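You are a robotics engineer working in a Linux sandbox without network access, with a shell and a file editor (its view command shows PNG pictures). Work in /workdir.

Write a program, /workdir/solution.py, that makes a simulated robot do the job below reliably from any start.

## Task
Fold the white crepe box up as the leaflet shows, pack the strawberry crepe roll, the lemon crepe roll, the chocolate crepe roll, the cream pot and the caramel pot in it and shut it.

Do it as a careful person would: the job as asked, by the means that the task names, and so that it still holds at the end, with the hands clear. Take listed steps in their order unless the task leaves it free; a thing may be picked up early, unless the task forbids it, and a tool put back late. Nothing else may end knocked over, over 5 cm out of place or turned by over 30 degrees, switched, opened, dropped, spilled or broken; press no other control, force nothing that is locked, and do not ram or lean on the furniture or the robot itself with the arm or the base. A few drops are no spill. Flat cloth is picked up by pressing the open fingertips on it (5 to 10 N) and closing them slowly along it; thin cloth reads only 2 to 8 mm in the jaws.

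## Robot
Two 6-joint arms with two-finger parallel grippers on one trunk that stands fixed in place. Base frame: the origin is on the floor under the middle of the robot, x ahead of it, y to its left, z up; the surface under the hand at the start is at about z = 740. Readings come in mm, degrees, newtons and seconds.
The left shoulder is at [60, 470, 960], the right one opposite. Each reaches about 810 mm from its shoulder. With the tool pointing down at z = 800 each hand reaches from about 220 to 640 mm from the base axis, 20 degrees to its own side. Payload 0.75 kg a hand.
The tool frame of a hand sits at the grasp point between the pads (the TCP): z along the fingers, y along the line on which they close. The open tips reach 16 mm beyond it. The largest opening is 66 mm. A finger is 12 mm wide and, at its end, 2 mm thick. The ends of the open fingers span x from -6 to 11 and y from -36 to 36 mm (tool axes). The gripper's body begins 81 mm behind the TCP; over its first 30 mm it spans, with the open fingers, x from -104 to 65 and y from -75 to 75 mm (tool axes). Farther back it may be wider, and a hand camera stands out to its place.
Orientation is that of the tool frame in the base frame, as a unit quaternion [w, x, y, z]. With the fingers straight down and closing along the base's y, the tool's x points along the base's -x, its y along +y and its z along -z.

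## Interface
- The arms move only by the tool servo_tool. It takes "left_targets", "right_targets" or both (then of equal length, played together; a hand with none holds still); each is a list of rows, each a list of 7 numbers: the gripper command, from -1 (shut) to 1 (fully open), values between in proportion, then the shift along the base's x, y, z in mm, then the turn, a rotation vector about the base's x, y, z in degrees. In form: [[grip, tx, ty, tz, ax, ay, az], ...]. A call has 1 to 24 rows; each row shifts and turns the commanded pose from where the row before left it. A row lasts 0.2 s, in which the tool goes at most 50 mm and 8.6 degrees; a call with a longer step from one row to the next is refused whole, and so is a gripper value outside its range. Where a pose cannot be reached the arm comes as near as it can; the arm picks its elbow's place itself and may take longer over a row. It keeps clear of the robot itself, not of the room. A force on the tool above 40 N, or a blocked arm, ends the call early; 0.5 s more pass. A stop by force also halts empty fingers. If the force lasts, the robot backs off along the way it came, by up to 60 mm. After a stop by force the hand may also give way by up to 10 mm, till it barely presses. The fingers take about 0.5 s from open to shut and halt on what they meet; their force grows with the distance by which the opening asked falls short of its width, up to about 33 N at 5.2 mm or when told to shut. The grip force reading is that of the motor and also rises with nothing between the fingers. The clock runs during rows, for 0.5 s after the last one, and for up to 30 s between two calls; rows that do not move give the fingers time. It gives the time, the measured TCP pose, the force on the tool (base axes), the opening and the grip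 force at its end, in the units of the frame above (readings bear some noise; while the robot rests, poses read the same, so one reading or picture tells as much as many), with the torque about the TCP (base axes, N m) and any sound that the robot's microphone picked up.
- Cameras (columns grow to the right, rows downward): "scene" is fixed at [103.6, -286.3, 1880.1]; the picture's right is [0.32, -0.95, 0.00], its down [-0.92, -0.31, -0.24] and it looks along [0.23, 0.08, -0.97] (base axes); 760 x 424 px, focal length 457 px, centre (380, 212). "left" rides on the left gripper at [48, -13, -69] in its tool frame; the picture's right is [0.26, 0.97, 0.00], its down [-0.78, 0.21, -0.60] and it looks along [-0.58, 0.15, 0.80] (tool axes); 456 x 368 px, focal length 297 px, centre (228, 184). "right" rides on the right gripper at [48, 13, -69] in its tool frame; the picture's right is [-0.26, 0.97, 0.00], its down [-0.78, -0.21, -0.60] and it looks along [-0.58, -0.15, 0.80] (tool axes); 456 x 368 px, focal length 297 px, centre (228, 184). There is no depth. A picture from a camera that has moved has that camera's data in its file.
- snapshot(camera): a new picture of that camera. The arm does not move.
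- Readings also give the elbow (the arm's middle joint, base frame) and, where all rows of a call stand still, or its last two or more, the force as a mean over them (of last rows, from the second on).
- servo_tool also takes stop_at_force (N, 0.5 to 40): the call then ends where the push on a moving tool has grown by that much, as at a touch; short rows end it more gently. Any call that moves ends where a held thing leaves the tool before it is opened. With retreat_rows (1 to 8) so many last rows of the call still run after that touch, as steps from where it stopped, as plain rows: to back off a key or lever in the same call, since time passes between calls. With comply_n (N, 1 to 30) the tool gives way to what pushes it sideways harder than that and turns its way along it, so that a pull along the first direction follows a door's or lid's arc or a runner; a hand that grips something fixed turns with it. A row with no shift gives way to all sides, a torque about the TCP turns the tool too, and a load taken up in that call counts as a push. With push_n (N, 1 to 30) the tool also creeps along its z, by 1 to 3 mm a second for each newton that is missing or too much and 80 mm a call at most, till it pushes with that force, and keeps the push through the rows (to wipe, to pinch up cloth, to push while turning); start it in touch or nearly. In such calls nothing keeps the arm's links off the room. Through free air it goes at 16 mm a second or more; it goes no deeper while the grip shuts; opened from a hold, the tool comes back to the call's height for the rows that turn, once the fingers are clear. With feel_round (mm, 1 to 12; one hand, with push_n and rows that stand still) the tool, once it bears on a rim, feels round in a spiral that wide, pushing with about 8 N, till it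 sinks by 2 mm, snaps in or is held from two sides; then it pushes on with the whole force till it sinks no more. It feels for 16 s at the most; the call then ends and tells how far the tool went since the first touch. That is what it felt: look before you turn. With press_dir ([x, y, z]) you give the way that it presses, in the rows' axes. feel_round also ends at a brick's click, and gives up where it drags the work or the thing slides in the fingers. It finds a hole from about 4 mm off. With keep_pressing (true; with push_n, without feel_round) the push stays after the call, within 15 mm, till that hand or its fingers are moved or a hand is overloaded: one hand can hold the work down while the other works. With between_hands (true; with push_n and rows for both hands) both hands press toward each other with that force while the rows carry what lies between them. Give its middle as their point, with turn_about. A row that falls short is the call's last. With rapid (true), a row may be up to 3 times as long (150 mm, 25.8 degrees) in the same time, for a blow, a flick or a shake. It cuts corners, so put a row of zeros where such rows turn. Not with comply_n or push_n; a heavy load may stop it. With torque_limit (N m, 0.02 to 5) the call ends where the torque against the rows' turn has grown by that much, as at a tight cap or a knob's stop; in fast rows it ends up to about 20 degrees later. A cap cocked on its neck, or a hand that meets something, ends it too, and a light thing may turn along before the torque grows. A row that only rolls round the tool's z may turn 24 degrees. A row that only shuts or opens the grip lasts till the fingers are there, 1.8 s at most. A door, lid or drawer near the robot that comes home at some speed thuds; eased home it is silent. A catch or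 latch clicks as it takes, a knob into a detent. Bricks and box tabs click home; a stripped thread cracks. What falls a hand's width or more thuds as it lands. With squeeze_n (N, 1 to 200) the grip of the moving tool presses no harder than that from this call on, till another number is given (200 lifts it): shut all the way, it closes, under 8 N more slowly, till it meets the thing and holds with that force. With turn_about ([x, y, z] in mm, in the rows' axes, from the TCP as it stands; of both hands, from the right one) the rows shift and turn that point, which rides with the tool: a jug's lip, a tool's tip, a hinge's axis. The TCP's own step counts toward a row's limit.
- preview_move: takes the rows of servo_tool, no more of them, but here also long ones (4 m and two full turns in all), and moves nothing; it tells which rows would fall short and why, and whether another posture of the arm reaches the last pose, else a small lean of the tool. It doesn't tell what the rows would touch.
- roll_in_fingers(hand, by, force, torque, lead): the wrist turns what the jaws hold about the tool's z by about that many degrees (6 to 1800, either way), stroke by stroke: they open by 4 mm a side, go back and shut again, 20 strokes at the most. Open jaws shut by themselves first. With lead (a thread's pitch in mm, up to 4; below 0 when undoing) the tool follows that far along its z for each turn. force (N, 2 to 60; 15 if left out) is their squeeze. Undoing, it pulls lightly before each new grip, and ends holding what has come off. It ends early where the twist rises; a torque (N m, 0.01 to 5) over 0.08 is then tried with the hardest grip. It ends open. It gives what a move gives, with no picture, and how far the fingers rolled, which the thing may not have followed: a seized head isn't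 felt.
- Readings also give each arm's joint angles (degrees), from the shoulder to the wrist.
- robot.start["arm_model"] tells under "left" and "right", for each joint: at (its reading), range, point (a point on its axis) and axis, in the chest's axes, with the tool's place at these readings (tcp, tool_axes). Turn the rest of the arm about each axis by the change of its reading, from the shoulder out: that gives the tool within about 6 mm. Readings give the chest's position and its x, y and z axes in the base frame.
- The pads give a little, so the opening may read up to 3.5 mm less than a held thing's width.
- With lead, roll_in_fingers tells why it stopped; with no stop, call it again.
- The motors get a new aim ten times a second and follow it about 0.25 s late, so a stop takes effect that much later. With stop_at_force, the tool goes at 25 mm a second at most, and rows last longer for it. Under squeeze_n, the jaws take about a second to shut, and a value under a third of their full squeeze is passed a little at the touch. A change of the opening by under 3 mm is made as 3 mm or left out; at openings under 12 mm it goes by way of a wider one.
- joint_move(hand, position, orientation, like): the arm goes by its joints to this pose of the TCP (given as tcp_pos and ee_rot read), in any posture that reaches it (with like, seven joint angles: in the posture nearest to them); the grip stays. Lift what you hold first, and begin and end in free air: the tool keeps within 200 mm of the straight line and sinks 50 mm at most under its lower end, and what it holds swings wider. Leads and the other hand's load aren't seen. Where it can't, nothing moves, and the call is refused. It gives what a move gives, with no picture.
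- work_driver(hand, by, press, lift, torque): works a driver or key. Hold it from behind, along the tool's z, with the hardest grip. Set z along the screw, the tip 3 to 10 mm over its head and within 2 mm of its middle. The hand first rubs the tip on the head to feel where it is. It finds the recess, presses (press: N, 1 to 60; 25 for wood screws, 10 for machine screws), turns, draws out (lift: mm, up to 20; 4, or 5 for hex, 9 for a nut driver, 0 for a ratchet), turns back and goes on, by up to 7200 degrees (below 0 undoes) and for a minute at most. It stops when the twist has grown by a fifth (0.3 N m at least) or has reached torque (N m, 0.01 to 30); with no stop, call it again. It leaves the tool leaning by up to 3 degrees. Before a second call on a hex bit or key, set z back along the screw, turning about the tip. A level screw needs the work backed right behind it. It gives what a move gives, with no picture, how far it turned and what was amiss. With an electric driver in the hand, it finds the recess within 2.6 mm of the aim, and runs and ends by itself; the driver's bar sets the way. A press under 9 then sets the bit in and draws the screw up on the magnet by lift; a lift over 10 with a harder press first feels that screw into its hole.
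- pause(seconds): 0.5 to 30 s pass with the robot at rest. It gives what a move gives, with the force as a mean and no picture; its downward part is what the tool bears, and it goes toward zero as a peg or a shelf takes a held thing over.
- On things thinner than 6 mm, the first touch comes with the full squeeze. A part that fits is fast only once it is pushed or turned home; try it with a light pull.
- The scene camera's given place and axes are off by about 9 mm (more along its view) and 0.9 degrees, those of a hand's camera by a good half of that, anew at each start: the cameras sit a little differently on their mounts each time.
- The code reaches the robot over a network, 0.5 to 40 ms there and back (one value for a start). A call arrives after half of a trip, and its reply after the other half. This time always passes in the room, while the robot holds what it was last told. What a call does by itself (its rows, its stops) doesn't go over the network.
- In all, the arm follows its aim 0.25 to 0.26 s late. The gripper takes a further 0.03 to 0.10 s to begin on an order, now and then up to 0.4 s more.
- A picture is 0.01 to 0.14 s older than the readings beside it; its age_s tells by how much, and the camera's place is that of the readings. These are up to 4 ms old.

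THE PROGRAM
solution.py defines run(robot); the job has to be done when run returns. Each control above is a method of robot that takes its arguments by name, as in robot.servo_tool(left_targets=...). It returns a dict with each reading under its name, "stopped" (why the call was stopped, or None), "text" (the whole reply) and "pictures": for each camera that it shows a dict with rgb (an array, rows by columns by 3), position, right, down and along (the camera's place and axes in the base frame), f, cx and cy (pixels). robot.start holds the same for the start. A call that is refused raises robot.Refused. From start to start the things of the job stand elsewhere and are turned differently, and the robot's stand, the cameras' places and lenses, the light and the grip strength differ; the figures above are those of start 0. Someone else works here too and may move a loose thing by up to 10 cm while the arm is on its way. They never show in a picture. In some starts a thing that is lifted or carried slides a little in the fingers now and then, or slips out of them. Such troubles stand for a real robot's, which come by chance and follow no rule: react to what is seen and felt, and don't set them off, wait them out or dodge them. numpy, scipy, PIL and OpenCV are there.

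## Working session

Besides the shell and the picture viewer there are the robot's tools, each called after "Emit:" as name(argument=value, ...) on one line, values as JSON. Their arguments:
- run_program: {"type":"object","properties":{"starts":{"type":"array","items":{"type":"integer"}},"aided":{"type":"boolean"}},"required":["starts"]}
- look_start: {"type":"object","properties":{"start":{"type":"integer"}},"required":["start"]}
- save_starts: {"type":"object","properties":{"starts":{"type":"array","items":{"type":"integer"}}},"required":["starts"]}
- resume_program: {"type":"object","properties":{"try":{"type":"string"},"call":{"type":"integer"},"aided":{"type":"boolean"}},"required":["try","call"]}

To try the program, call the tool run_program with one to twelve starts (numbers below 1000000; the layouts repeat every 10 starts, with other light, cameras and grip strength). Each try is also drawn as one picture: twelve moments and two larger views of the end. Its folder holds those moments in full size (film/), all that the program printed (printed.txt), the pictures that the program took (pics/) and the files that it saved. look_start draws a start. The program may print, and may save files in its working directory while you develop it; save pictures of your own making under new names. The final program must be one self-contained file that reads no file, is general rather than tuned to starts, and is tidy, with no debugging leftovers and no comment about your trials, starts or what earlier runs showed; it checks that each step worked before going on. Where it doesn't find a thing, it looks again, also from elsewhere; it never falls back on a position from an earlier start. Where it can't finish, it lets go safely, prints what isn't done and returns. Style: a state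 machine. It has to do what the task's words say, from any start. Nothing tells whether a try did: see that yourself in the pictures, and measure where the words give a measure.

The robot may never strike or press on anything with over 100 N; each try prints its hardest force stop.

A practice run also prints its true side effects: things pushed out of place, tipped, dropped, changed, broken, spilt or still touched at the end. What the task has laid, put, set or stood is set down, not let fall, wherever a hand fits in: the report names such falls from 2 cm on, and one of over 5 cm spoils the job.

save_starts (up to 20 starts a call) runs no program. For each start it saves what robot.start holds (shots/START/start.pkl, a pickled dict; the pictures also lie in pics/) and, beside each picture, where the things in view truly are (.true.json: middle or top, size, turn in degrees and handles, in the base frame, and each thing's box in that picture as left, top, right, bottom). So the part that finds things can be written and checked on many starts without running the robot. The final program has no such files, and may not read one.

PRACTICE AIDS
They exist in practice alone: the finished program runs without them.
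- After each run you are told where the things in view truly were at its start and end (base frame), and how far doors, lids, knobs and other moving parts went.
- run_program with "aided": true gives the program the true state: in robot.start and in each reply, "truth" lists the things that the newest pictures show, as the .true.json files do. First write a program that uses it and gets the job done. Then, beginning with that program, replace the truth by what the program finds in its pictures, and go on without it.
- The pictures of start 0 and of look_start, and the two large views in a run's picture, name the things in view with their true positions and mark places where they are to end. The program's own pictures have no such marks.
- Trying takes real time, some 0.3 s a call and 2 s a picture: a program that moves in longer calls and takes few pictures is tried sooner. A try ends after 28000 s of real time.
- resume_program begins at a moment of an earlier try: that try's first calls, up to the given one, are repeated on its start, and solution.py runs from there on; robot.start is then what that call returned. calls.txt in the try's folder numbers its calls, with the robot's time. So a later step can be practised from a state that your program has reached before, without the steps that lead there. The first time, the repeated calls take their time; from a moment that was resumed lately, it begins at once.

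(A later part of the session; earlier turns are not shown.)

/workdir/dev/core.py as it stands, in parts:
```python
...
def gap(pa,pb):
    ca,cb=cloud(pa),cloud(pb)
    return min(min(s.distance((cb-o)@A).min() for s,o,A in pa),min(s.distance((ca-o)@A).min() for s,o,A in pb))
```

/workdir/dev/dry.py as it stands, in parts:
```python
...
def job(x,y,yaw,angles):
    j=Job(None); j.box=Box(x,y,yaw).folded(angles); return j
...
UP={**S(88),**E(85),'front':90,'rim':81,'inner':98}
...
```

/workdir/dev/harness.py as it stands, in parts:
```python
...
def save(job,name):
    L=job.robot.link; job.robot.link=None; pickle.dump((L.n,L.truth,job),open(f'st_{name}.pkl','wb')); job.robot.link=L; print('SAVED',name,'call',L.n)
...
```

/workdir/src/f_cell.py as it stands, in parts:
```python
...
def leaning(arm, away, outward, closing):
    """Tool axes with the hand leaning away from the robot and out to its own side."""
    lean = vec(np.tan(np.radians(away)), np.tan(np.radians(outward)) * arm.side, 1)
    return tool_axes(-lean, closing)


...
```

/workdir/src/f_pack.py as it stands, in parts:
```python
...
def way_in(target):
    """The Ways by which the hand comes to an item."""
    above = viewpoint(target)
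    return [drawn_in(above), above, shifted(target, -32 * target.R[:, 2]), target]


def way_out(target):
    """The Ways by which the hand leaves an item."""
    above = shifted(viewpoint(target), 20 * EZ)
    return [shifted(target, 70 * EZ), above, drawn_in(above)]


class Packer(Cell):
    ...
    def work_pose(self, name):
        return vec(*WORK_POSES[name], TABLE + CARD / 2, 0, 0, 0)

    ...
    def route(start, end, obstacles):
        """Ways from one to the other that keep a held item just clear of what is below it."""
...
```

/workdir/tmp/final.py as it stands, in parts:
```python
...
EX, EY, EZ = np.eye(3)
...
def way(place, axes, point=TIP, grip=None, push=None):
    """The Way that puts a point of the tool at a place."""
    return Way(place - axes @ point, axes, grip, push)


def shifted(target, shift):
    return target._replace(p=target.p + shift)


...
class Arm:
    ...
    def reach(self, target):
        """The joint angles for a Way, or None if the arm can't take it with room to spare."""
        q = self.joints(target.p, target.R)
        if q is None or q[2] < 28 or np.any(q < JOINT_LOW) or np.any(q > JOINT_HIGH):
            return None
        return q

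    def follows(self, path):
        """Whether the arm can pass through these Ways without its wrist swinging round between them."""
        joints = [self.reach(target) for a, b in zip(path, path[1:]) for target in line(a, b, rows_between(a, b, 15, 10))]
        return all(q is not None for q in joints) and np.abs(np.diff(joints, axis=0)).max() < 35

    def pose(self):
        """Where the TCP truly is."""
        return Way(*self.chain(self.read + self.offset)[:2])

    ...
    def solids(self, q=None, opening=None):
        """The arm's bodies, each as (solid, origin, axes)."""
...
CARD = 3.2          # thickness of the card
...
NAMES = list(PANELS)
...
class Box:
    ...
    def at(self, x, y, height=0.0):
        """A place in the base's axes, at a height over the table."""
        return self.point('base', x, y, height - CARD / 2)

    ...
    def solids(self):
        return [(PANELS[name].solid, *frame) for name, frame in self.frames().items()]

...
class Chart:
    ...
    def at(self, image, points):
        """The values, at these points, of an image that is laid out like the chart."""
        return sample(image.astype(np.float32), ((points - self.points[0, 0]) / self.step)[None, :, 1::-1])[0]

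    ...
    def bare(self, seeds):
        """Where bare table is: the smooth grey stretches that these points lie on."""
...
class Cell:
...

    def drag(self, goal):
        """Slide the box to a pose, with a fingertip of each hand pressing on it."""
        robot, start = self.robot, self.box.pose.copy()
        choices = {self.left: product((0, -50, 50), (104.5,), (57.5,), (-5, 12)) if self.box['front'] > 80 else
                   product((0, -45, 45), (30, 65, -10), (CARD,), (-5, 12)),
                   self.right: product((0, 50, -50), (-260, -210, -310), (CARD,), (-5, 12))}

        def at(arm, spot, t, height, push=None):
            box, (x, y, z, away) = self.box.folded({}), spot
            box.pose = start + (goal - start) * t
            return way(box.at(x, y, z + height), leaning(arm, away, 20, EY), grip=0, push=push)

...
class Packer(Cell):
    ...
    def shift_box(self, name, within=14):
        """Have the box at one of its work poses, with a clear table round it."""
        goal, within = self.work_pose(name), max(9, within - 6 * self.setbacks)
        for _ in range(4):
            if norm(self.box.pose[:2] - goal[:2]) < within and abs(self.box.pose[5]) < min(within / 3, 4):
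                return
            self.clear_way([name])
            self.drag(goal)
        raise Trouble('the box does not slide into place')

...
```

```bash
cd /workdir && ls runs/119_start46/pics | grep -E "^4(3|4)" ; python3 - <<'P'
from PIL import Image
import glob
R='/workdir/runs/119_start46/pics/'
fs=[R+n for n in ('435_left.png','446_left.png','447_right.png')]
import os
ims=[Image.open(f) for f in fs if os.path.exists(f)]
print([f for f in fs if os.path.exists(f)])
W=sum(i.width for i in ims)
o=Image.new('RGB',(W,368))
x=0
for i in ims: o.paste(i,(x,0)); x+=i.width
o.save('/workdir/tmp/v46.png')
P
cat dev/harness.py | head -150
```

```text
435_scene.json
435_scene.png
436_left.json
436_left.png
[]
from core import *
import core,os,traceback,re
SHORT={'box':'base','front wall':'front','back wall':'back','lid':'lid','lid flap':'flap','inner wall':'inner'}
class Link:
    def __init__(s,robot): s.Refused=robot.Refused; s.r=robot; s.n=0; s.start=robot.start; s.truth={}; s.fresh=set(); s.when=-1; s.note(robot.start)
    def note(s,rep):
        if 'truth' in rep:
            new={t['name'].replace('white crepe box ','').replace('white crepe ',''):t for t in rep['truth']}; s.truth.update(new)
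            s.fresh=set(new)|(s.fresh if rep.get('t')==s.when else set()); s.when=rep.get('t')
        s.last=rep
        extra=[l for l in rep.get('text','').split('\n') if l and not l.startswith(('t:','left_','right_','chest','left joints','right joints','truth','picture','Picture','stops so far'))]
        return extra
    def __getattr__(s,name):
        f=getattr(s.r,name)
        def g(**kw):
            rep=f(**kw); s.n+=1; extra=s.note(rep)
            if extra and name!='snapshot': print('!!',s.n,[e[:160] for e in extra])
            return rep
        return g
def tname(name,mirrored=False):
    if isinstance(name,str): return {'front':'front wall','rim':'wall top','inner':'inner wall','back':'back wall','flap':'lid flap'}.get(name,name)
    return ('right ' if (name[1]==NEAR)!=mirrored else 'left ')+{'wing':'lid wing'}.get(name[0],name[0])
def sname(n): return n if isinstance(n,str) else ''.join(w[0] for w in n[0].split())+('N' if n[1]<0 else 'F')
def true(job,name):
    T=job.robot.link.truth; k=tname(name,job.robot.mirrored)
    return T.get(k,{}).get('now',np.nan)
def report(job,tag=''):
    L=job.robot.link; b=job.box; T=L.truth.get('box',{})
    s=' '.join(f'{sname(n)}={b[n]:.0f}/{true(job,n):.0f}' for n in NAMES[1:] if abs(b[n])>1 or abs(true(job,n))>1)
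    print(f'[{L.n} t{job.robot.time:.0f}]',tag,'box',b.pose[[0,1,5]],T.get('centre'),T.get('yaw'),T.get('tilt') or '',s)
def felt(arm):
    q=arm.aim; d=q+arm.lag(q,arm.bearable(q,arm.push))-(arm.read+arm.offset)-arm.lag(q,ZERO)
    A=np.column_stack([arm.lag(q,e)-arm.lag(q,ZERO) for e in np.eye(3)]); w=1/(PLAY+.05)
    return np.linalg.lstsq(A*w[:,None],d*w,rcond=None)[0]
def show(job,arm,tag='',point=TIP,*names):
    a=arm.aimed(); print(f'[{job.robot.link.n}]',tag,arm.name[0],'at',arm.place(point),'err',arm.place(point)-a.p-a.R@point,'F',arm.force,'ex',felt(arm),'op',arm.opening,*[f'{sname(n)}={true(job,n)}' for n in names])
def save(job,name):
    L=job.robot.link; job.robot.link=None; pickle.dump((L.n,L.truth,job),open(f'st_{name}.pkl','wb')); job.robot.link=L; print('SAVED',name,'call',L.n)
def restore(robot,run,name):
    n,truth,job=pickle.load(open(f'/workdir/runs/{run}/st_{name}.pkl','rb')); L=Link(robot); L.n=n; L.truth={**truth,**L.truth}; job.robot.link=L
    if isinstance(job.unsure,dict): job.unsure=[]
    for it in job.items: it.__dict__.setdefault('berth',None)
    job.__class__=core.Job; job.robot.__dict__.setdefault("clicks",0)
    return job
def adopt(robot,run,name,call):
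    job=restore(robot,run,name); r=job.robot; r.link.n=call; r.take(robot.start)
    for a in r.arms: r.restart(a); a.sense[:]=0; a.grip=a.opening
    T=r.link.truth; b=job.box
    for n in NAMES[1:]:
        if np.isfinite(true(job,n)): b[n]=true(job,n)
    c=T['box']['centre']; b.pose[:2]=c[0],c[1]*r.flip()[1]; b.pose[5]=wrap((T['box']['yaw']+180)*r.flip()[1]+(180 if r.mirrored else 0))
    return job
def truebox(job):
    r=job.robot; T=r.link.truth; b=job.box.folded({})
    for n in NAMES[1:]:
        if np.isfinite(true(job,n)): b[n]=true(job,n)
    c=T['box']['centre']; b.pose[:2]=c[0],c[1]*r.flip()[1]; b.pose[5]=wrap((T['box']['yaw']+180)*r.flip()[1]+(180 if r.mirrored else 0))
    return b
def verbose(job):
    def note(arm,name,tag):
        _note(job,arm,name,tag); T=job.robot.link.truth['box']; print('       box',T.get('centre'),T.get('tilt'),T.get('yaw'))
    Cell.note=lambda self,*a: note(*a)
ASSIST=[False]; CAP=[1900]
_update=Cell.update
def update(self,views):
    k=dict(unsure=list(self.unsure)); prior=self.box.folded({}); L=self.robot.link; n=L.n; T=L.truth; err=None
    try: _update(self,views)
    except Trouble as e: err=e
    if 'box' in T: pickle.dump(dict(views=[slim(v) for v in views],prior=prior,args=k,truth=truebox(self),post=self.box.folded({}),fresh=L.fresh),open(f'look_{n:04d}.pkl','wb'))
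    sheet([draw(v,self.box) for v in views],len(views),f'look_{n:04d}.jpg')
    report(self,'look '+' '.join('%s%.2f'%((v.arm.name if v.arm else 's')[0],v.agreement(self.box)) for v in views))
    if err: raise err
    if 'box' in T:
        t=truebox(self)
        for nm in NAMES[1:]:
            if tname(nm,self.robot.mirrored) in L.fresh and abs(t[nm]-self.box[nm])>8:
                print('ASSIST',sname(nm),round(self.box[nm]),t[nm])
                if ASSIST[0]: self.box[nm]=t[nm]
    return views
Cell.update=update
def slim(v):
    import copy
    v=copy.copy(v); v.tints=None; v.arm=copy.deepcopy(v.arm); v.error=v.arm.mount if v.arm else v.error.copy(); return v
def fat(v):
    v.tints=tint_image(v.rgb); v.slack[:]=0; v.width=1.7 if v.arm else 1.0; v.update()
    if not hasattr(v,'clear'):
        grid=np.dstack(np.meshgrid(*(np.arange(3,size+3,6) for size in v.size))); ends=v.eye+1300*v.rays(grid.reshape(-1,2))
        c=hidden(v.blocks,v.eye,ends,9)
        if v.arm: c|=hidden(v.own,v.eye,ends,3.5)
        v.clear=~c.reshape(grid.shape[:2])
    return v
_step=core.Job.step
def step(self,state):
    L=self.robot.link; self.state=state; CUR[0]=self
    keep=(self.chart,self.bare,self.overhead,self.clutter); self.chart=self.bare=self.overhead=self.clutter=None
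    self.robot.link=None; pickle.dump((L.n,L.truth,self),open(f'st_{L.n}.pkl','wb')); self.robot.link=L
    self.chart,self.bare,self.overhead,self.clutter=keep
    print(f'== {state} call {L.n} t {self.robot.time:.0f} cpu {time.process_time():.0f}')
    if self.robot.time>CAP[0] and state not in ('lid_up','lid_over'): print('Not done: cap'); return 'done'
    try: return _step(self,state)
    except Trouble as e:
        print('TROUBLE',L.n,' < '.join(f.name for f in traceback.extract_tb(e.__traceback__)[:1:-1])); report(self); raise
core.Job.step=step
_find=Chart.find; _init=Chart.__init__; CUR=[None]
def init(s,view,*a): _init(s,view,*a); s.view=view; s.grey=a[0]
def find(s,item,least,*a):
    f=_find(s,item,least,*a); j=CUR[0]
    if j is None: return f
    L=j.robot.link; t=L.truth.get(item.name); v=s.view
    c=np.array(t['centre'])*j.robot.flip() if t else None
    if v.arm or f is None or c is None or norm((f[0]-c)[:2])>15:
        print(f'[{L.n}] find',item.name[:5],'by',v.arm.name if v.arm else 'scene','%.2f'%s.score,None if f is None or c is None else (f[0]-c)[:2],'' if item.name in L.fresh else 'stale',c)
    if v.arm or f is None: pickle.dump(dict(view=slim(v),grey=s.grey,item=item.name,truth=t,flip=j.robot.flip(),middle=s.points[s.points.shape[0]//2,s.points.shape[1]//2],half=s.points.shape[0]//2*s.step,pad=v.arm.place(PAD) if v.arm else None),open(f'find_{L.n:04d}.pkl','wb'))
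    return f
Chart.find=find; Chart.__init__=init
def resume(robot,run,call):
    j=restore(robot,run,call); j.run(j.state); final(j)
def final(j):
    L=j.robot.link; j.robot.picture('scene'); report(j,'END')
    print('ITEMS',[(k.split()[0],t['centre'],t.get('tilt')) for k,t in L.truth.items() if k.endswith(('roll','pot'))])
def startno(): return int(re.search(r'start(\d+)',os.getcwd()).group(1))
def experiment(f):
    def run(robot):
        out=sys.stdout; sys.stdout=open('log.txt','w',buffering=1)
        try: f(robot)
        except Exception:
            print(traceback.format_exc()[-900:]); print('ABORTED',file=out)
        sys.stdout=out
    return run
def _note(self,arm,name,tag): show(self,arm,tag,TIP,*(name if isinstance(name,list) else [name]))
Cell.note=_note
Job=core.JobTraceback (most recent call last):
    fh = fp.fileno()
         ^^^^^^^^^
AttributeError: '_idat' object has no attribute 'fileno'

During handling of the above exception, another exception occurred:

Traceback (most recent call last):
  File "<stdin>", line 12, in <module>
ValueError: cannot write empty image
```

View /workdir/tmp/v46.png

```text
The path /workdir/tmp/v46.png does not exist. Please provide a valid path.
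```

```bash
cd /workdir && ls runs/119_start46/pics | grep -v json | tr '\n' ' ' | tail -c 900; ls runs/119_start46/look_04[3-4]*; cat tmp/full.py
```

```text
ng 285_scene.png 287_scene.png 288_left.png 298_scene.png 299_left.png 300_right.png 302_scene.png 303_left.png 317_scene.png 318_left.png 320_scene.png 321_left.png 339_scene.png 340_left.png 352_scene.png 353_left.png 355_scene.png 356_left.png 366_scene.png 367_left.png 369_scene.png 371_scene.png 372_left.png 382_scene.png 383_left.png 384_right.png 386_scene.png 387_left.png 388_right.png 400_scene.png 401_left.png 402_right.png 404_scene.png 405_left.png 406_right.png 417_scene.png 418_left.png 419_right.png 427_scene.png 428_left.png 435_scene.png 436_left.png 458_scene.png 460_left.png 462_scene.png 464_scene.png 465_left.png 475_scene.png 476_left.png 477_right.png 479_scene.png 482_scene.png 484_left.png 488_scene.png 490_left.png 494_scene.png 496_left.png 501_scene.png 503_left.png 507_scene.png 509_left.png 513_scene.png 515_left.png 519_scene.png 521_left.png 525_scene.png runs/119_start46/look_0431.jpg
runs/119_start46/look_0431.pkl
runs/119_start46/look_0432.jpg
runs/119_start46/look_0432.pkl
runs/119_start46/look_0435.jpg
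runs/119_start46/look_0435.pkl
runs/119_start46/look_0447.jpg
runs/119_start46/look_0447.pkl
runs/119_start46/look_0449.jpg
runs/119_start46/look_0449.pkl
import sys; sys.path.insert(0,'/workdir/dev')
from harness import *
@experiment
def run(robot):
    j=Job(Link(robot)); j.run(); final(j)
```

View /workdir/runs/119_start46/look_0447.jpg

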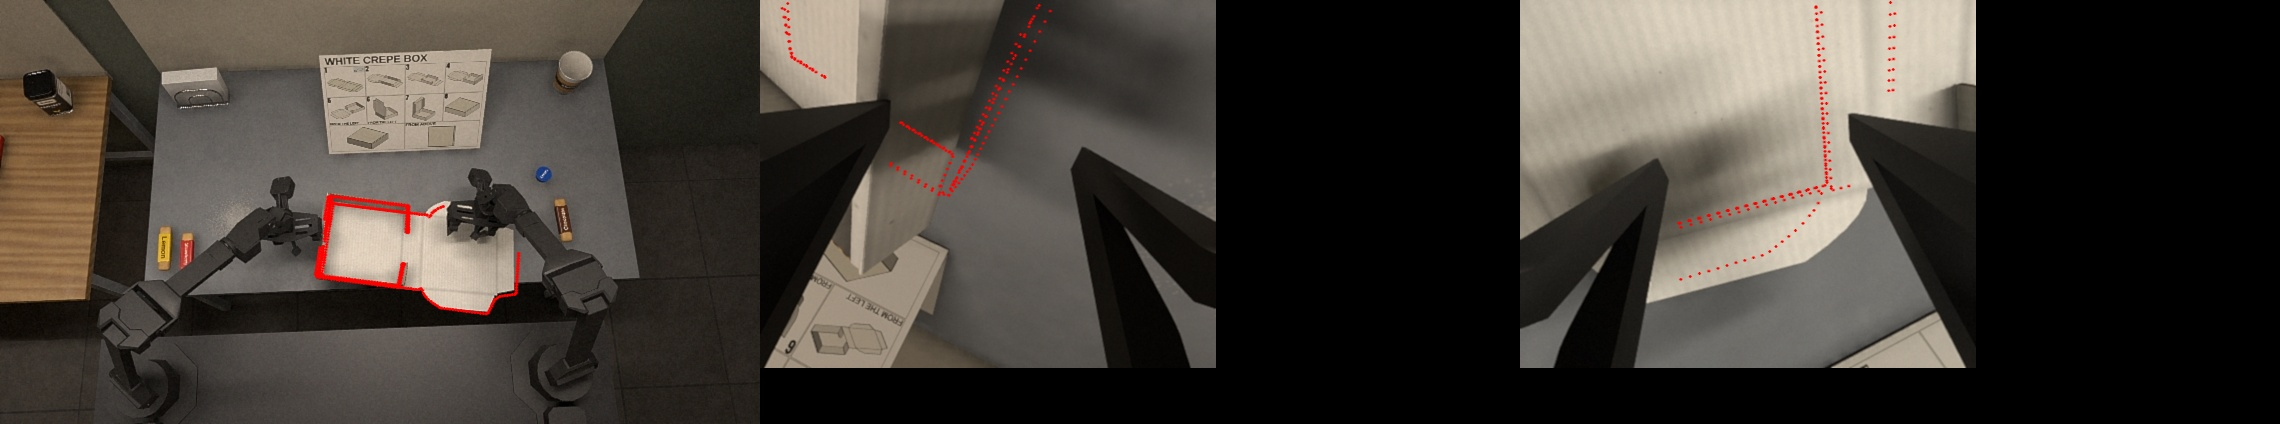

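```bash
cd /workdir && cp -r src old/src119 && python3 - <<'P'
import re
p='src/f_cell.py'; s=open(p).read()
old=s[s.index('    def drag(self, goal):'):s.index('        def at(arm, spot, t, height, push=None):')]
new='''    def drag(self, goal, packed):
        """Slide the box to a pose, with a fingertip of each hand pressing on it: on the lid, and on the base if that is bare."""
        robot, start = self.robot, self.box.pose.copy()
        choices = {self.left: product((0, -50, 50), (103.5,), (57.5,), (-5, 12)) if packed else
                   product((0, -45, 45), (25, -10) if self.box['front'] > 80 else (30, 65, -10), (CARD,), (-5, 12)),
                   self.right: product((0, 50, -50), (-260, -210, -310), (CARD,), (-5, 12))}

'''
s=s.replace(old,new); open(p,'w').write(s)
p='src/f_pack.py'; s=open(p).read()
s=s.replace("            self.drag(goal)\n","            self.drag(goal, any(map(self.in_box, self.items)))\n"); open(p,'w').write(s)
P
grep -n "drag(" -r src dev tmp/d3.py | head; python3 dev/build.py; awk 'length>130{print FILENAME": "FNR": "$0}' tmp/final.py; cat dev/dry.py | head -80; cat tmp/d3.py
```

```text
src/f_pack.py:283:            self.drag(goal, any(map(self.in_box, self.items)))
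src/f_cell.py:205:    def drag(self, goal, packed):
dev/dry.py:53:    trial('drag','front',{},lambda j:j.drag(j.work_pose('far')),40)
dev/dry.py:54:    trial('drag2','front',UP,lambda j:j.drag(j.work_pose('lid')),20)
unused: []
2135 lines; longest 135 ; over 130: 2
tmp/final.py: 1419:                     if total < best[0] and grasp.arm.follows(way_in(start) + self.route(start, end, obstacles) + [end] + way_out(end)):
tmp/final.py: 1808:             push = -outward * np.interp(total, (70, 100, 120), (4, 1.5, 0)) - EZ * np.interp(total, (start, start + 35), (1, down))
import sys; sys.path.insert(0,'/workdir/dev')
from core import *
import core
class Dry(Robot):
    def __init__(s,link):
        s.mirrored=False; s.left,s.right=s.arms=Arm('left'),Arm('right'); s.clicks=0; s.time=0; s.gap=(999,0); s.q3=999; s.hook=None; s.watch=False
        for a in s.arms:
            a.read=a.aim=a.reach(Way(vec(250,600*a.side,1020),turn(34*a.side*EZ)@DOWN)); a.order=a.chain(a.aim)[:2]; a.rest=a.aimed()
    def play(s,steps,holding=False,**o):
        n=max(map(len,steps.values())); s.time+=n*.2+.5*(n//24+1)
        for i in range(n):
            for a,p in steps.items():
                q,g,push=p[min(i,len(p)-1)]
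                if np.abs(q-a.aim).max()>40: print('  JUMP',a.name,(q-a.aim).round(),sys._getframe(2).f_code.co_name)
                a.read=a.aim=q; a.grip=g; a.opening=max(g,3) if not 40<g<49 else g+5; a.push=push; s.q3=min(s.q3,q[2])
            if s.watch and (i%3==0 or i==n-1) and norm(s.left.pose().p-s.right.pose().p)<300:
                s.gap=min(s.gap,(round(gap(s.left.solids(),s.right.solids())),sys._getframe(2).f_code.co_name))
    def wait(s,t): s.time+=t; s.clicks+=1
    def settle(s,*a,**k): s.time+=.7
core.Robot=Dry
LAST=[None]; _j=Arm.joints
def _joints(s,p,R): LAST[0]=_j(s,p,R); return LAST[0]
Arm.joints=_joints
Cell.variant=None
Folder.variant=lambda s,low:(5,12,16,5)
Cell.look=lambda s,*a: None
def job(x,y,yaw,angles):
    j=Job(None); j.box=Box(x,y,yaw).folded(angles); return j
def trial(label,pose,angles,f,within=14,watch=True):
    bad=[]; x,y=WORK_POSES[pose]; info=''; q3=999
    for k,(dx,dy,yaw) in enumerate([(0,0,0)]+[(within*cos(a),within*sin(a),s*min(4,within/3)) for a in range(0,360,45) for s in (-1,1)]):
        j=job(x+dx,y+dy,yaw,angles); j.robot.watch=watch and k==0
        try: f(j)
        except Trouble as e: bad.append('(%d,%d,%d)'%(dx,dy,yaw)); why=str(e)+str(LAST[0] if LAST[0] is None else LAST[0].round())
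        if k==0: info='t=%.0f gap %s q3 %.0f'%(j.robot.time,j.robot.gap,j.robot.q3)
    print(label,info,'FAIL '+' '.join(bad)+' '+why if bad else '')
S=lambda a,**k:{**{('side',s):a for s in(NEAR,FAR)},**k}
E=lambda a:{(n,s):a for n in('front ear','back ear') for s in(NEAR,FAR)}
UP={**S(88),**E(85),'front':90,'rim':81,'inner':98}
W={**UP,('wing',NEAR):92,('wing',FAR):92,'flap':66}
if __name__=='__main__':
    trial('sF pinch','far',{},lambda j:j.pinch(j.left,('side',FAR),-72))
    trial('sF pinch2','far',{('side',FAR):21},lambda j:j.pinch(j.left,('side',FAR),-72),22)
    trial('sF crease','far',{('side',FAR):34},lambda j:j.crease(j.left,('side',FAR),-72,141,20),22)
    trial('sN pinch','near',{},lambda j:j.pinch(j.left,('side',NEAR),72))
    trial('sN crease','near',{('side',NEAR):34},lambda j:j.crease(j.left,('side',NEAR),72,142,20),22)
    trial('inner pinch','near',S(84),lambda j:j.pinch(j.left,'inner',-18))
    trial('inner crease','near',S(84,inner=30),lambda j:j.crease(j.left,'inner',-18,140,2),22)
    for sd in (NEAR,FAR): trial('ears %d'%sd,'front',S(78,inner=70),lambda j:j.fold_ears(sd))
    def front(j): h=j.hold_base(); j.roll_front(h); j.fork(h); j.seat_tabs(0); j.park()
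    def hooked(j): h=j.hold_base(); j.fork(h); j.seat_tabs(0); j.park()
    trial('hooked','front',{**S(88),**E(86),**HOOKED},hooked,14)
    trial('drag','front',{},lambda j:j.drag(j.work_pose('far')),40)
    trial('drag2','front',UP,lambda j:j.drag(j.work_pose('lid')),20)
    trial('front','front',{**S(84,inner=70,front=36),**E(84)},front,20)
    for n,al in ((('wing',NEAR),-30),(('wing',FAR),20),('flap',0)):
        trial(f'{n} pinch','lid',UP,lambda j:j.pinch(j.right,n,al),22)
        trial(f'{n} hem','lid',{**UP,n:35},lambda j:j.hem(j.right,n,al,125 if n=='flap' else 170),22)
    trial('lift','lid',W,lambda j:(j.hold_rim(),j.lift_lid()),22)
    trial('shut','lid',{**W,'back':10,'lid':6},lambda j:(j.hold_rim(),j.push_lid(),j.tuck_flap(),j.park()),22)
    trial('reshut','lid',{**W,'back':45,'lid':45},lambda j:(j.hold_rim(),j.push_lid(),j.tuck_flap(),j.park()),22)
import sys; sys.path.insert(0,'/workdir/dev')
from dry import *
Cell.view=lambda s,c:None; Cell.update=lambda s,v:None; Packer.sight=lambda s,*a:None
for sb in range(7):
    bad=[]
    for x,y in product(range(280,521,40),range(-120,241,60)):
        j=job(x,y,0,{}); j.setbacks=sb
        try: j.inspect()
        except Trouble as e: bad.append((x,y))
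    for x,y in product(range(240,721,60),range(-660,661,110)):
        j=job(400,0,0,{}); j.setbacks=sb
        try: j.glance(None,x,y,.2)
        except Trouble as e: bad.append(('g',x,y))
    print(sb,bad)
for n,al in ((('wing',NEAR),-30),(('wing',FAR),20),('flap',0)):
    for a in range(30,88,3):
        j=job(400,-9,0,{**UP,n:a}); j.hem(j.right,n,al,125 if n=='flap' else 170)
# clearance of the inspecting hand from a raised lid
for tot in (0,60,90,120,140,160):
    j=job(400,-9,0,{**W,**share(tot,60)}); j.park=lambda *a:None; j.inspect(); print(tot,round(gap(j.left.solids(),j.box.solids())),end='; ')
```

```bash
cd /workdir && python3 - <<'P'
p='src/f_pack.py'; s=open(p).read()
old='''                    if total < best[0] and grasp.arm.follows(way_in(start) + self.route(start, end, obstacles) + [end] + way_out(end)):
                        best = (total, (grasp, heading, place, yaw))
'''
new='''                    if total < best[0] and grasp.arm.follows([*way_in(start), *self.route(start, end, obstacles),
                                                              end, *way_out(end)]):
                        best = (total, (grasp, heading, place, yaw))
'''
assert old in s; s=s.replace(old,new); open(p,'w').write(s)
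p='src/g_fold.py'; s=open(p).read()
old='''            push = -outward * np.interp(total, (70, 100, 120), (4, 1.5, 0)) - EZ * np.interp(total, (start, start + 35), (1, down))
'''
new='''            push = -outward * np.interp(total, (70, 100, 120), (4, 1.5, 0)) - EZ * np.interp(total - start, (0, 35), (1, down))
'''
assert old in s; s=s.replace(old,new); open(p,'w').write(s)
p='src/f_cell.py'; s=open(p).read()
s=s.replace('''"""Slide the box to a pose, with a fingertip of each hand pressing on it: on the lid, and on the base if that is bare."""''','''"""Slide the box to a pose, with one hand's fingertips on the lid and the other's on the base or, if packed, the rim."""''')
open(p,'w').write(s)
p='dev/dry.py'; s=open(p).read()
s=s.replace("j.drag(j.work_pose('far'))","j.drag(j.work_pose('far'),False)").replace("j.drag(j.work_pose('lid'))","j.drag(j.work_pose('lid'),False)")
open(p,'w').write(s)
P
cat > tmp/d4.py <<'P'
import sys; sys.path.insert(0,'/workdir/dev')
from dry import *
j=job(365,7,0,UP); a=j.left
walls=[s for n,s in zip(NAMES,j.box.solids()) if n!='base']
for x,y,aw in product((0,-45,45),(25,-10),(-5,12)):
    w=way(j.box.at(x,y,CARD),leaning(a,aw,20,EY),grip=0); q=a.reach(w)
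    out=[]
    for h,op in ((0,0),(10,8),(30,22),(45,33),(60,44),(90,66)):
        w2=shifted(w,h*EZ); q=a.reach(w2)
        out.append(None if q is None else round(gap(a.solids(q,op)[:-2],walls)))
    print(x,y,aw,out,None if q is None else a.reach(w).round())
P
python3 tmp/d4.py; python3 dev/dry.py | grep -i -E "drag|FAIL|JUMP"; python3 dev/build.py
```

```text
0 25 -5 [12, 15, 24, 26, 30, 35] [52. 41. 91. 17. 30. 37.]
0 25 12 [11, 19, 23, 26, 29, 34] [46. 48. 78. 29. 51. 31.]
0 -10 -5 [8, 17, 31, 39, 49, 56] [54. 45. 82. 14. 34. 43.]
0 -10 12 [7, 12, 27, 39, 48, 55] [49. 53. 68. 27. 55. 36.]
-45 25 -5 [2, 11, 24, 26, 30, 35] [56. 38. 98. 16. 26. 42.]
-45 25 12 [9, 18, 23, 26, 29, 34] [50. 43. 88. 31. 45. 31.]
-45 -10 -5 [2, 10, 27, 31, 37, 46] [58. 42. 90. 13. 29. 48.]
-45 -10 12 [7, 11, 28, 41, 45, 47] [53. 47. 79. 29. 48. 37.]
45 25 -5 [12, 15, 24, 26, 30, 35] [47. 46. 82. 17. 36. 34.]
45 25 12 [13, 16, 23, 26, 29, 34] [43. 54. 66. 27. 58. 31.]
45 -10 -5 [8, 18, 32, 38, 42, 47] [50. 50. 72. 14. 40. 40.]
45 -10 12 [7, 14, 23, 27, 34, 45] [45. 59. 55. 25. 62. 36.]
drag t=16 gap (999, 0) q3 77 
drag2 t=13 gap (169, 'rise') q3 78 
unused: []
2136 lines; longest 130 ; over 130: 0
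```

```bash
cd /workdir && sed -i 's/(25, -10) if self.box/(25,) if self.box/' src/f_cell.py && python3 dev/build.py && cp tmp/final.py solution.py && grep -n -E "note|# dev|truth|open\(" solution.py; tail -30 solution.py
```

```text
unused: []
2136 lines; longest 130 ; over 130: 0
        if self.interrupted != 'survey':
            self.inspect()
        return self.interrupted

    def give_up(self, state):
        with suppress(Trouble):
            self.let_go()
            self.park()
        first = list(STATES).index(self.interrupted if state == 'recover' else state)
        print('Not done:', '; '.join(list(STATES.values())[first:]) + '.')

    def run(self):
        state, visits, troubles = 'survey', Counter(), Counter()
        while state != 'done':
            if visits[state] >= 40 or troubles[state] >= 7:
                return self.give_up(state)
            visits[state] += 1
            self.setbacks = troubles[state]
            try:
                state = getattr(self, state)()
            except (Trouble, self.robot.link.Refused) as trouble:
                print(f'Setback in {state}: {trouble}')
                troubles[state] += 1
                if state != 'recover':
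                    state, self.interrupted = 'recover', state
        print('The box is folded, packed and shut.')


def run(robot):
    Job(robot).run()
```

Emit:
run_program(starts=[100,101,102,103,104,105,106,107,108,109,112,116], aided=false)

```text
start 100: the program ran to its end; ended at 1248 s after 817 calls; force stops 2, the hardest at 40 N; side effects: none; picture: runs/120_start100/film.png
truly, at the start (base frame, mm): white crepe box middle [397.0, 154.0, 741.0], turned 178.0 degrees; strawberry crepe roll middle [451.0, 466.0, 750.0], turned -32.0 degrees; white crepe box inside top [397.0, 152.0, 743.0], turned 178.0 degrees; lemon crepe roll middle [654.0, 356.0, 750.0], turned -144.0 degrees; chocolate crepe roll middle [624.0, -430.0, 750.0], turned -144.0 degrees; cream pot middle [348.0, -395.0, 750.0], turned -99.0 degrees; white crepe box right lid wing middle [271.0, -107.0, 741.0], turned to 0.0 degrees (shut 90.0, open 0.0); white crepe box lid middle [389.0, -107.0, 741.0], turned to 0.0 degrees (shut 90.0, open 0.0); white crepe box right side middle [269.0, 158.0, 741.0], turned to 0.0 degrees (shut 90.0, open 0.0); white crepe box lid flap middle [385.0, -231.0, 741.0], turned to 0.0 degrees (shut 90.0, open 0.0); white crepe box back wall middle [393.0, 21.0, 741.0], turned to -0.0 degrees (shut 90.0, open 0.0); white crepe box right back ear middle [265.0, 25.0, 741.0], turned to 0.0 degrees (shut 90.0, open 0.0); white crepe box left lid wing middle [507.0, -115.0, 741.0], turned to 0.0 degrees (shut 90.0, open 0.0); white crepe box front wall middle [401.0, 287.0, 741.0], turned to -0.0 degrees (shut 90.0, open 0.0); white crepe box right front ear middle [273.0, 290.0, 741.0], turned to -0.0 degrees (shut 90.0, open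 0.0); white crepe box left side middle [525.0, 150.0, 741.0], turned to 0.0 degrees (shut 90.0, open 0.0)
truly, at the end (base frame, mm): white crepe box right side middle [303.0, -8.0, 768.0], turned to 89.5 degrees (shut 90.0, open 0.0); white crepe box right lid wing middle [310.0, -11.0, 771.0], turned to 97.0 degrees (shut 90.0, open 0.0); white crepe box wall top middle [400.0, 101.0, 795.0], turned to 85.2 degrees (shut 90.0, open 0.0); white crepe box front wall middle [399.0, 104.0, 768.0], turned to 89.5 degrees (shut 90.0, open 0.0); white crepe box inner wall middle [400.0, 97.0, 769.0], turned to 94.0 degrees (shut 90.0, open 0.0); white crepe box lid flap middle [400.0, 93.0, 767.0], turned to 86.9 degrees (shut 90.0, open 0.0)
truly, parts that move: white crepe box right lid wing turns from 90 (shut) to 0 (open) degrees: 0 at the start, 0 to 172 on the way, 97 at the end; white crepe box lid turns from 90 (shut) to 0 (open) degrees: 0 at the start, -0.1 to 93 on the way, 93 at the end; white crepe box right side turns from 90 (shut) to 0 (open) degrees: 0 at the start, 0 to 142.2 on the way, 89.5 at the end; white crepe box lid flap turns from 90 (shut) to 0 (open) degrees: 0 at the start, 0 to 122.9 on the way, 86.9 at the end; white crepe box back wall turns from 90 (shut) to 0 (open) degrees: -0 at the start, -0.7 to 90.5 on the way, 88.5 at the end; white crepe box right back ear turns from 90 (shut) to 0 (open) degrees: 0 at the start, -13.4 to 158.5 on the way, 90.7 at the end; white crepe box left lid wing turns from 90 (shut) to 0 (open) degrees: 0 at the start, 0 to 165.6 on the way, 92.6 at the end; white crepe box front wall turns from 90 (shut) to 0 (open) degrees: -0 at the start, -0.2 to 90.6 on the way, 89.5 at the end
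Setback in near_side: stopped in row 3 (left hand): the force on the tool passed its limit at 40 N (the readings are from after the stop); the commanded pose is now the measured one
Setback in ears: stopped in row 3 (left hand): the force on the tool passed its limit at 40 N (the readings are from after the stop); the commanded pose is now the measured one
The box is folded, packed and shut.

start 101: the program ran to its end; ended at 1243 s after 846 calls; force stops 1, the hardest at 40 N; side effects: none; picture: runs/120_start101/film.png
truly, at the start (base frame, mm): white crepe box middle [487.0, -20.0, 741.0], turned -178.0 degrees; strawberry crepe roll middle [384.0, 328.0, 750.0], turned -49.0 degrees; white crepe box inside top [487.0, -22.0, 743.0], turned -178.0 degrees; lemon crepe roll middle [609.0, 349.0, 750.0], turned -95.0 degrees; chocolate crepe roll middle [735.0, -402.0, 750.0], turned 110.0 degrees; cream pot middle [339.0, -415.0, 750.0], turned -160.0 degrees; caramel pot middle [585.0, -493.0, 750.0], turned 176.0 degrees; white crepe box right front ear middle [354.0, 108.0, 741.0], turned to -0.0 degrees (shut 90.0, open 0.0); white crepe box right side middle [358.0, -25.0, 741.0], turned to 0.0 degrees (shut 90.0, open 0.0); white crepe box right back ear middle [363.0, -157.0, 741.0], turned to 0.0 degrees (shut 90.0, open 0.0); white crepe box front wall middle [482.0, 113.0, 741.0], turned to -0.0 degrees (shut 90.0, open 0.0); white crepe box right lid wing middle [378.0, -289.0, 741.0], turned to 0.0 degrees (shut 90.0, open 0.0); white crepe box wall top middle [481.0, 143.0, 741.0], turned to -0.0 degrees (shut 90.0, open 0.0); white crepe box inner wall middle [480.0, 172.0, 741.0], turned to 0.0 degrees (shut 90.0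, open 0.0); white crepe box back wall middle [491.0, -153.0, 741.0], turned to -0.0 degrees (shut 90.0, open 0.0); white crepe box lid middle [496.0, -281.0, 741.0], turned to 0.0 degrees (shut 90.0, open 0.0)
truly, at the end (base frame, mm): white crepe box middle [405.0, -7.0, 741.0], turned 179.0 degrees; white crepe box inside top [405.0, -9.0, 743.0], turned 179.0 degrees; white crepe box right back ear middle [331.0, -109.0, 768.0], turned to 90.1 degrees (shut 90.0, open 0.0); white crepe box wall top middle [406.0, 97.0, 795.0], turned to 85.1 degrees (shut 90.0, open 0.0); white crepe box right lid wing middle [309.0, -10.0, 770.0], turned to 92.3 degrees (shut 90.0, open 0.0); white crepe box right side middle [303.0, -6.0, 768.0], turned to 89.6 degrees (shut 90.0, open 0.0); white crepe box front wall middle [406.0, 100.0, 768.0], turned to 89.5 degrees (shut 90.0, open 0.0); white crepe box back wall middle [404.0, -114.0, 768.0], turned to 88.1 degrees (shut 90.0, open 0.0); white crepe box inner wall middle [406.0, 93.0, 769.0], turned to 94.1 degrees (shut 90.0, open 0.0); white crepe box lid flap middle [406.0, 88.0, 766.0], turned to 86.1 degrees (shut 90.0, open 0.0); white crepe box lid middle [405.0, -14.0, 791.0], turned to 93.7 degrees (shut 90.0, open 0.0)
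truly, parts that move: white crepe box right front ear turns from 90 (shut) to 0 (open) degrees: -0 at the start, -3.3 to 155.8 on the way, 89.6 at the end; white crepe box right side turns from 90 (shut) to 0 (open) degrees: 0 at the start, 0 to 136.7 on the way, 89.6 at the end; white crepe box right back ear turns from 90 (shut) to 0 (open) degrees: 0 at the start, -1 to 158.1 on the way, 90.1 at the end; white crepe box front wall turns from 90 (shut) to 0 (open) degrees: -0 at the start, -0.2 to 90.7 on the way, 89.5 at the end; white crepe box right lid wing turns from 90 (shut) to 0 (open) degrees: 0 at the start, 0 to 168 on the way, 92.3 at the end; white crepe box wall top turns from 90 (shut) to 0 (open) degrees: -0 at the start, -0.4 to 87.7 on the way, 85.1 at the end; white crepe box inner wall turns from 90 (shut) to 0 (open) degrees: 0 at the start, 0 to 127.6 on the way, 94.1 at the end; white crepe box back wall turns from 90 (shut) to 0 (open) degrees: -0 at the start, -0.4 to 90.5 on the way, 88.1 at the end
The box is folded, packed and shut.

start 102: the program ran to its end; ended at 1168 s after 783 calls; force stops 1, the hardest at 40 N; side effects: none; picture: runs/120_start102/film.png
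truly, at the start (base frame, mm): white crepe box middle [447.0, -49.0, 741.0], turned 2.0 degrees; strawberry crepe roll middle [435.0, 433.0, 750.0], turned -143.0 degrees; white crepe box inside top [447.0, -47.0, 743.0], turned 2.0 degrees; lemon crepe roll middle [591.0, 417.0, 750.0], turned -131.0 degrees; chocolate crepe roll middle [347.0, -393.0, 750.0], turned -29.0 degrees; cream pot middle [344.0, -538.0, 750.0], turned 166.0 degrees; caramel pot middle [474.0, -521.0, 750.0], turned -147.0 degrees; white crepe box left front ear middle [325.0, -186.0, 741.0], turned to -0.0 degrees (shut 90.0, open 0.0); white crepe box left back ear middle [314.0, 79.0, 741.0], turned to 0.0 degrees (shut 90.0, open 0.0); white crepe box inner wall middle [455.0, -241.0, 741.0], turned to 0.0 degrees (shut 90.0, open 0.0); white crepe box wall top middle [454.0, -212.0, 741.0], turned to -0.0 degrees (shut 90.0, open 0.0); white crepe box front wall middle [453.0, -182.0, 741.0], turned to -0.0 degrees (shut 90.0, open 0.0); white crepe box left side middle [319.0, -54.0, 741.0], turned to 0.0 degrees (shut 90.0, open 0.0); white crepe box back wall middle [442.0, 85.0, 741.0], turned to -0.0 degrees (shut 90.0, open 0.0); white crepe box left lid wing middle [319.0, 212.0, 741.0], turned to 0.0 degrees (shut 90.0, open 0.0); white crepe box lid middle [437.0, 213.0, 741.0], turned to 0.0 degrees (shut 90.0, open 0.0)
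truly, at the end (base frame, mm): white crepe box middle [407.0, -3.0, 741.0], turned -1.0 degrees; strawberry crepe roll middle [455.0, 27.0, 753.0], turned 88.0 degrees; lemon crepe roll middle [398.0, 25.0, 753.0], turned -91.0 degrees; chocolate crepe roll middle [350.0, 24.0, 753.0], turned 89.0 degrees; cream pot middle [433.0, -72.0, 753.0], turned -85.0 degrees; caramel pot middle [366.0, -74.0, 753.0], turned -58.0 degrees; white crepe box left back ear middle [336.0, 102.0, 768.0], turned to 89.7 degrees (shut 90.0, open 0.0); white crepe box left front ear middle [333.0, -105.0, 768.0], turned to 89.6 degrees (shut 90.0, open 0.0); white crepe box wall top middle [405.0, -106.0, 795.0], turned to 85.8 degrees (shut 90.0, open 0.0); white crepe box left lid wing middle [312.0, 3.0, 772.0], turned to 95.6 degrees (shut 90.0, open 0.0); white crepe box left side middle [305.0, -1.0, 768.0], turned to 89.4 degrees (shut 90.0, open 0.0); white crepe box back wall middle [409.0, 105.0, 768.0], turned to 87.8 degrees (shut 90.0, open 0.0); white crepe box front wall middle [405.0, -109.0, 768.0], turned to 89.5 degrees (shut 90.0, open 0.0); white crepe box inner wall middle [405.0, -102.0, 769.0], turned to 93.4 degrees (shut 90.0, open 0.0); white crepe box lid flap middle [405.0, -98.0, 769.0], turned to 86.8 degrees (shut 90.0, open 0.0); white crepe box lid middle [407.0, 4.0, 793.0], turned to 93.0 degrees (shut 90.0, open 0.0)
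truly, parts that move: white crepe box left front ear turns from 90 (shut) to 0 (open) degrees: -0 at the start, -1.1 to 157.8 on the way, 89.6 at the end; white crepe box left back ear turns from 90 (shut) to 0 (open) degrees: 0 at the start, -1.1 to 155.3 on the way, 89.7 at the end; white crepe box inner wall turns from 90 (shut) to 0 (open) degrees: 0 at the start, 0 to 130.1 on the way, 93.4 at the end; white crepe box wall top turns from 90 (shut) to 0 (open) degrees: -0 at the start, -0.4 to 87.3 on the way, 85.8 at the end; white crepe box front wall turns from 90 (shut) to 0 (open) degrees: -0 at the start, -0.2 to 90.6 on the way, 89.5 at the end; white crepe box left side turns from 90 (shut) to 0 (open) degrees: 0 at the start, 0 to 142.7 on the way, 89.4 at the end; white crepe box back wall turns from 90 (shut) to 0 (open) degrees: -0 at the start, -2.8 to 90.5 on the way, 87.8 at the end; white crepe box left lid wing turns from 90 (shut) to 0 (open) degrees: 0 at the start, 0 to 168.1 on the way, 95.6 at the end
The box is folded, packed and shut.

start 103: the program ran to its end; ended at 1187 s after 805 calls; force stops 0; side effects: none; picture: runs/120_start103/film.png
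truly, at the start (base frame, mm): white crepe box middle [446.0, 94.0, 741.0], turned -174.0 degrees; strawberry crepe roll middle [510.0, 460.0, 750.0], turned 2.0 degrees; white crepe box inside top [446.0, 93.0, 743.0], turned -174.0 degrees; lemon crepe roll middle [376.0, 347.0, 750.0], turned 18.0 degrees; chocolate crepe roll middle [641.0, -338.0, 750.0], turned 161.0 degrees; cream pot middle [482.0, -394.0, 750.0], turned 10.0 degrees; caramel pot middle [545.0, -498.0, 750.0], turned -169.0 degrees; white crepe box right lid wing middle [356.0, -181.0, 741.0], turned to 0.0 degrees (shut 90.0, open 0.0); white crepe box right back ear middle [332.0, -51.0, 741.0], turned to 0.0 degrees (shut 90.0, open 0.0); white crepe box lid middle [473.0, -166.0, 741.0], turned to 0.0 degrees (shut 90.0, open 0.0); white crepe box back wall middle [460.0, -38.0, 741.0], turned to -0.0 degrees (shut 90.0, open 0.0); white crepe box right side middle [319.0, 81.0, 741.0], turned to 0.0 degrees (shut 90.0, open 0.0); white crepe box right front ear middle [305.0, 213.0, 741.0], turned to -0.0 degrees (shut 90.0, open 0.0); white crepe box lid flap middle [485.0, -289.0, 741.0], turned to 0.0 degrees (shut 90.0, open 0.0); white crepe box front wall middle [433.0, 227.0, 741.0], turned to -0.0 degrees (shut 90.0, open 0.0); white crepe box wall top middle [430.0, 257.0, 741.0], turned to -0.0 degrees (shut 90.0, open 0.0)
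truly, at the end (base frame, mm): white crepe box right back ear middle [334.0, -97.0, 768.0], turned to 90.2 degrees (shut 90.0, open 0.0); white crepe box wall top middle [402.0, 111.0, 795.0], turned to 85.2 degrees (shut 90.0, open 0.0); white crepe box right side middle [302.0, 5.0, 768.0], turned to 89.4 degrees (shut 90.0, open 0.0); white crepe box right lid wing middle [310.0, 2.0, 772.0], turned to 97.3 degrees (shut 90.0, open 0.0); white crepe box front wall middle [402.0, 114.0, 768.0], turned to 89.5 degrees (shut 90.0, open 0.0); white crepe box inner wall middle [402.0, 107.0, 769.0], turned to 94.0 degrees (shut 90.0, open 0.0); white crepe box lid flap middle [402.0, 103.0, 769.0], turned to 87.0 degrees (shut 90.0, open 0.0); white crepe box back wall middle [406.0, -100.0, 768.0], turned to 88.1 degrees (shut 90.0, open 0.0); white crepe box lid middle [404.0, 0.0, 793.0], turned to 92.9 degrees (shut 90.0, open 0.0)
truly, parts that move: white crepe box right lid wing turns from 90 (shut) to 0 (open) degrees: 0 at the start, 0 to 169.1 on the way, 97.3 at the end; white crepe box right back ear turns from 90 (shut) to 0 (open) degrees: 0 at the start, -1 to 153.2 on the way, 90.2 at the end; white crepe box lid turns from 90 (shut) to 0 (open) degrees: 0 at the start, -0.6 to 92.9 on the way, 92.9 at the end; white crepe box back wall turns from 90 (shut) to 0 (open) degrees: -0 at the start, -0.3 to 90.5 on the way, 88.1 at the end; white crepe box right side turns from 90 (shut) to 0 (open) degrees: 0 at the start, 0 to 142.4 on the way, 89.4 at the end; white crepe box right front ear turns from 90 (shut) to 0 (open) degrees: -0 at the start, -13.5 to 156.1 on the way, 89.6 at the end; white crepe box lid flap turns from 90 (shut) to 0 (open)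 degrees: 0 at the start, 0 to 122.8 on the way, 87 at the end; white crepe box front wall turns from 90 (shut) to 0 (open) degrees: -0 at the start, -0.2 to 90.6 on the way, 89.5 at the end
The box is folded, packed and shut.

start 104: the program ran to its end; ended at 1215 s after 811 calls; force stops 1, the hardest at 40 N; side effects: none; picture: runs/120_start104/film.png
truly, at the start (base frame, mm): white crepe box middle [465.0, 59.0, 741.0], turned -175.0 degrees; strawberry crepe roll middle [405.0, 439.0, 750.0], turned 113.0 degrees; white crepe box inside top [465.0, 57.0, 743.0], turned -175.0 degrees; lemon crepe roll middle [693.0, 336.0, 750.0], turned -178.0 degrees; chocolate crepe roll middle [404.0, -426.0, 750.0], turned -164.0 degrees; cream pot middle [303.0, -165.0, 750.0], turned -116.0 degrees; caramel pot middle [668.0, -333.0, 750.0], turned -6.0 degrees; white crepe box right front ear middle [325.0, 179.0, 741.0], turned to -0.0 degrees (shut 90.0, open 0.0); white crepe box right side middle [337.0, 47.0, 741.0], turned to 0.0 degrees (shut 90.0, open 0.0); white crepe box right lid wing middle [372.0, -216.0, 741.0], turned to 0.0 degrees (shut 90.0, open 0.0); white crepe box front wall middle [452.0, 192.0, 741.0], turned to -0.0 degrees (shut 90.0, open 0.0); white crepe box wall top middle [449.0, 221.0, 741.0], turned to -0.0 degrees (shut 90.0, open 0.0); white crepe box right back ear middle [350.0, -85.0, 741.0], turned to 0.0 degrees (shut 90.0, open 0.0); white crepe box lid middle [490.0, -201.0, 741.0], turned to 0.0 degrees (shut 90.0, open 0.0); white crepe box inner wall middle [447.0, 250.0, 741.0], turned to 0.0 degrees (shut 90.0, open 0.0); white crepe box back wall middle [478.0, -74.0, 741.0], turned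 to -0.0 degrees (shut 90.0, open 0.0)
truly, at the end (base frame, mm): white crepe box right back ear middle [331.0, -103.0, 768.0], turned to 90.1 degrees (shut 90.0, open 0.0); white crepe box wall top middle [401.0, 105.0, 795.0], turned to 85.2 degrees (shut 90.0, open 0.0); white crepe box right lid wing middle [306.0, -4.0, 771.0], turned to 91.7 degrees (shut 90.0, open 0.0); white crepe box right side middle [301.0, 0.0, 768.0], turned to 89.4 degrees (shut 90.0, open 0.0); white crepe box front wall middle [401.0, 108.0, 768.0], turned to 89.5 degrees (shut 90.0, open 0.0); white crepe box back wall middle [404.0, -106.0, 768.0], turned to 88.1 degrees (shut 90.0, open 0.0); white crepe box inner wall middle [401.0, 101.0, 769.0], turned to 94.0 degrees (shut 90.0, open 0.0); white crepe box lid flap middle [401.0, 97.0, 768.0], turned to 86.9 degrees (shut 90.0, open 0.0); white crepe box lid middle [402.0, -5.0, 793.0], turned to 93.0 degrees (shut 90.0, open 0.0)
truly, parts that move: white crepe box right front ear turns from 90 (shut) to 0 (open) degrees: -0 at the start, -15.8 to 156.7 on the way, 89.6 at the end; white crepe box right side turns from 90 (shut) to 0 (open) degrees: 0 at the start, 0 to 143.2 on the way, 89.4 at the end; white crepe box right lid wing turns from 90 (shut) to 0 (open) degrees: 0 at the start, 0 to 168 on the way, 91.7 at the end; white crepe box front wall turns from 90 (shut) to 0 (open) degrees: -0 at the start, -0.2 to 90.6 on the way, 89.5 at the end; white crepe box wall top turns from 90 (shut) to 0 (open) degrees: -0 at the start, -0.6 to 86.8 on the way, 85.2 at the end; white crepe box right back ear turns from 90 (shut) to 0 (open) degrees: 0 at the start, -5 to 157.5 on the way, 90.1 at the end; white crepe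 box lid turns from 90 (shut) to 0 (open) degrees: 0 at the start, -0.1 to 93 on the way, 93 at the end; white crepe box inner wall turns from 90 (shut) to 0 (open) degrees: 0 at the start, 0 to 131.4 on the way, 94 at the end
Setback in near_side: stopped in row 7 (left hand): the force on the tool passed its limit at 40 N (the readings are from after the stop); the commanded pose is now the measured one
The box is folded, packed and shut.

start 105: the program ran to its end; ended at 1272 s after 859 calls; force stops 1, the hardest at 40 N; side effects: none; picture: runs/120_start105/film.png
truly, at the start (base frame, mm): white crepe box middle [403.0, 8.0, 741.0], turned 158.0 degrees; strawberry crepe roll middle [324.0, 419.0, 750.0], turned 125.0 degrees; white crepe box inside top [402.0, 6.0, 743.0], turned 158.0 degrees; lemon crepe roll middle [626.0, 372.0, 750.0], turned 5.0 degrees; chocolate crepe roll middle [392.0, -511.0, 750.0], turned 166.0 degrees; cream pot middle [566.0, -303.0, 750.0], turned -111.0 degrees; caramel pot middle [694.0, -282.0, 750.0], turned -39.0 degrees; white crepe box right side middle [284.0, 56.0, 741.0], turned to 0.0 degrees (shut 90.0, open 0.0); white crepe box right front ear middle [333.0, 179.0, 741.0], turned to -0.0 degrees (shut 90.0, open 0.0); white crepe box front wall middle [452.0, 131.0, 741.0], turned to -0.0 degrees (shut 90.0, open 0.0); white crepe box wall top middle [463.0, 159.0, 741.0], turned to -0.0 degrees (shut 90.0, open 0.0); white crepe box inner wall middle [474.0, 186.0, 741.0], turned to 0.0 degrees (shut 90.0, open 0.0); white crepe box right back ear middle [234.0, -67.0, 741.0], turned to 0.0 degrees (shut 90.0, open 0.0); white crepe box back wall middle [353.0, -116.0, 741.0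], turned to -0.0 degrees (shut 90.0, open 0.0); white crepe box left side middle [521.0, -40.0, 741.0], turned to 0.0 degrees (shut 90.0, open 0.0); white crepe box left front ear middle [571.0, 83.0, 741.0], turned to -0.0 degrees (shut 90.0, open 0.0)
truly, at the end (base frame, mm): white crepe box right lid wing middle [309.0, -16.0, 771.0], turned to 91.0 degrees (shut 90.0, open 0.0); white crepe box right side middle [304.0, -13.0, 768.0], turned to 89.5 degrees (shut 90.0, open 0.0); white crepe box wall top middle [406.0, 91.0, 795.0], turned to 84.2 degrees (shut 90.0, open 0.0); white crepe box back wall middle [406.0, -120.0, 768.0], turned to 88.1 degrees (shut 90.0, open 0.0); white crepe box front wall middle [406.0, 94.0, 768.0], turned to 89.5 degrees (shut 90.0, open 0.0)
truly, parts that move: white crepe box right side turns from 90 (shut) to 0 (open) degrees: 0 at the start, 0 to 138.3 on the way, 89.5 at the end; white crepe box right front ear turns from 90 (shut) to 0 (open) degrees: -0 at the start, -5.7 to 157.2 on the way, 89.6 at the end; white crepe box front wall turns from 90 (shut) to 0 (open) degrees: -0 at the start, -0.2 to 90.5 on the way, 89.5 at the end; white crepe box wall top turns from 90 (shut) to 0 (open) degrees: -0 at the start, -0.4 to 85.4 on the way, 84.2 at the end; white crepe box inner wall turns from 90 (shut) to 0 (open) degrees: 0 at the start, 0 to 125.7 on the way, 95 at the end; white crepe box right back ear turns from 90 (shut) to 0 (open) degrees: 0 at the start, -1.1 to 157.1 on the way, 90.1 at the end; white crepe box back wall turns from 90 (shut) to 0 (open) degrees: -0 at the start, -0.6 to 90.5 on the way, 88.1 at the end; white crepe box left side turns from 90 (shut) to 0 (open) degrees: 0 at the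 start, 0 to 139.2 on the way, 89.5 at the end
The box is folded, packed and shut.

start 106: the program ran to its end; ended at 222 s after 130 calls; force stops 0; side effects: none; picture: runs/120_start106/film.png
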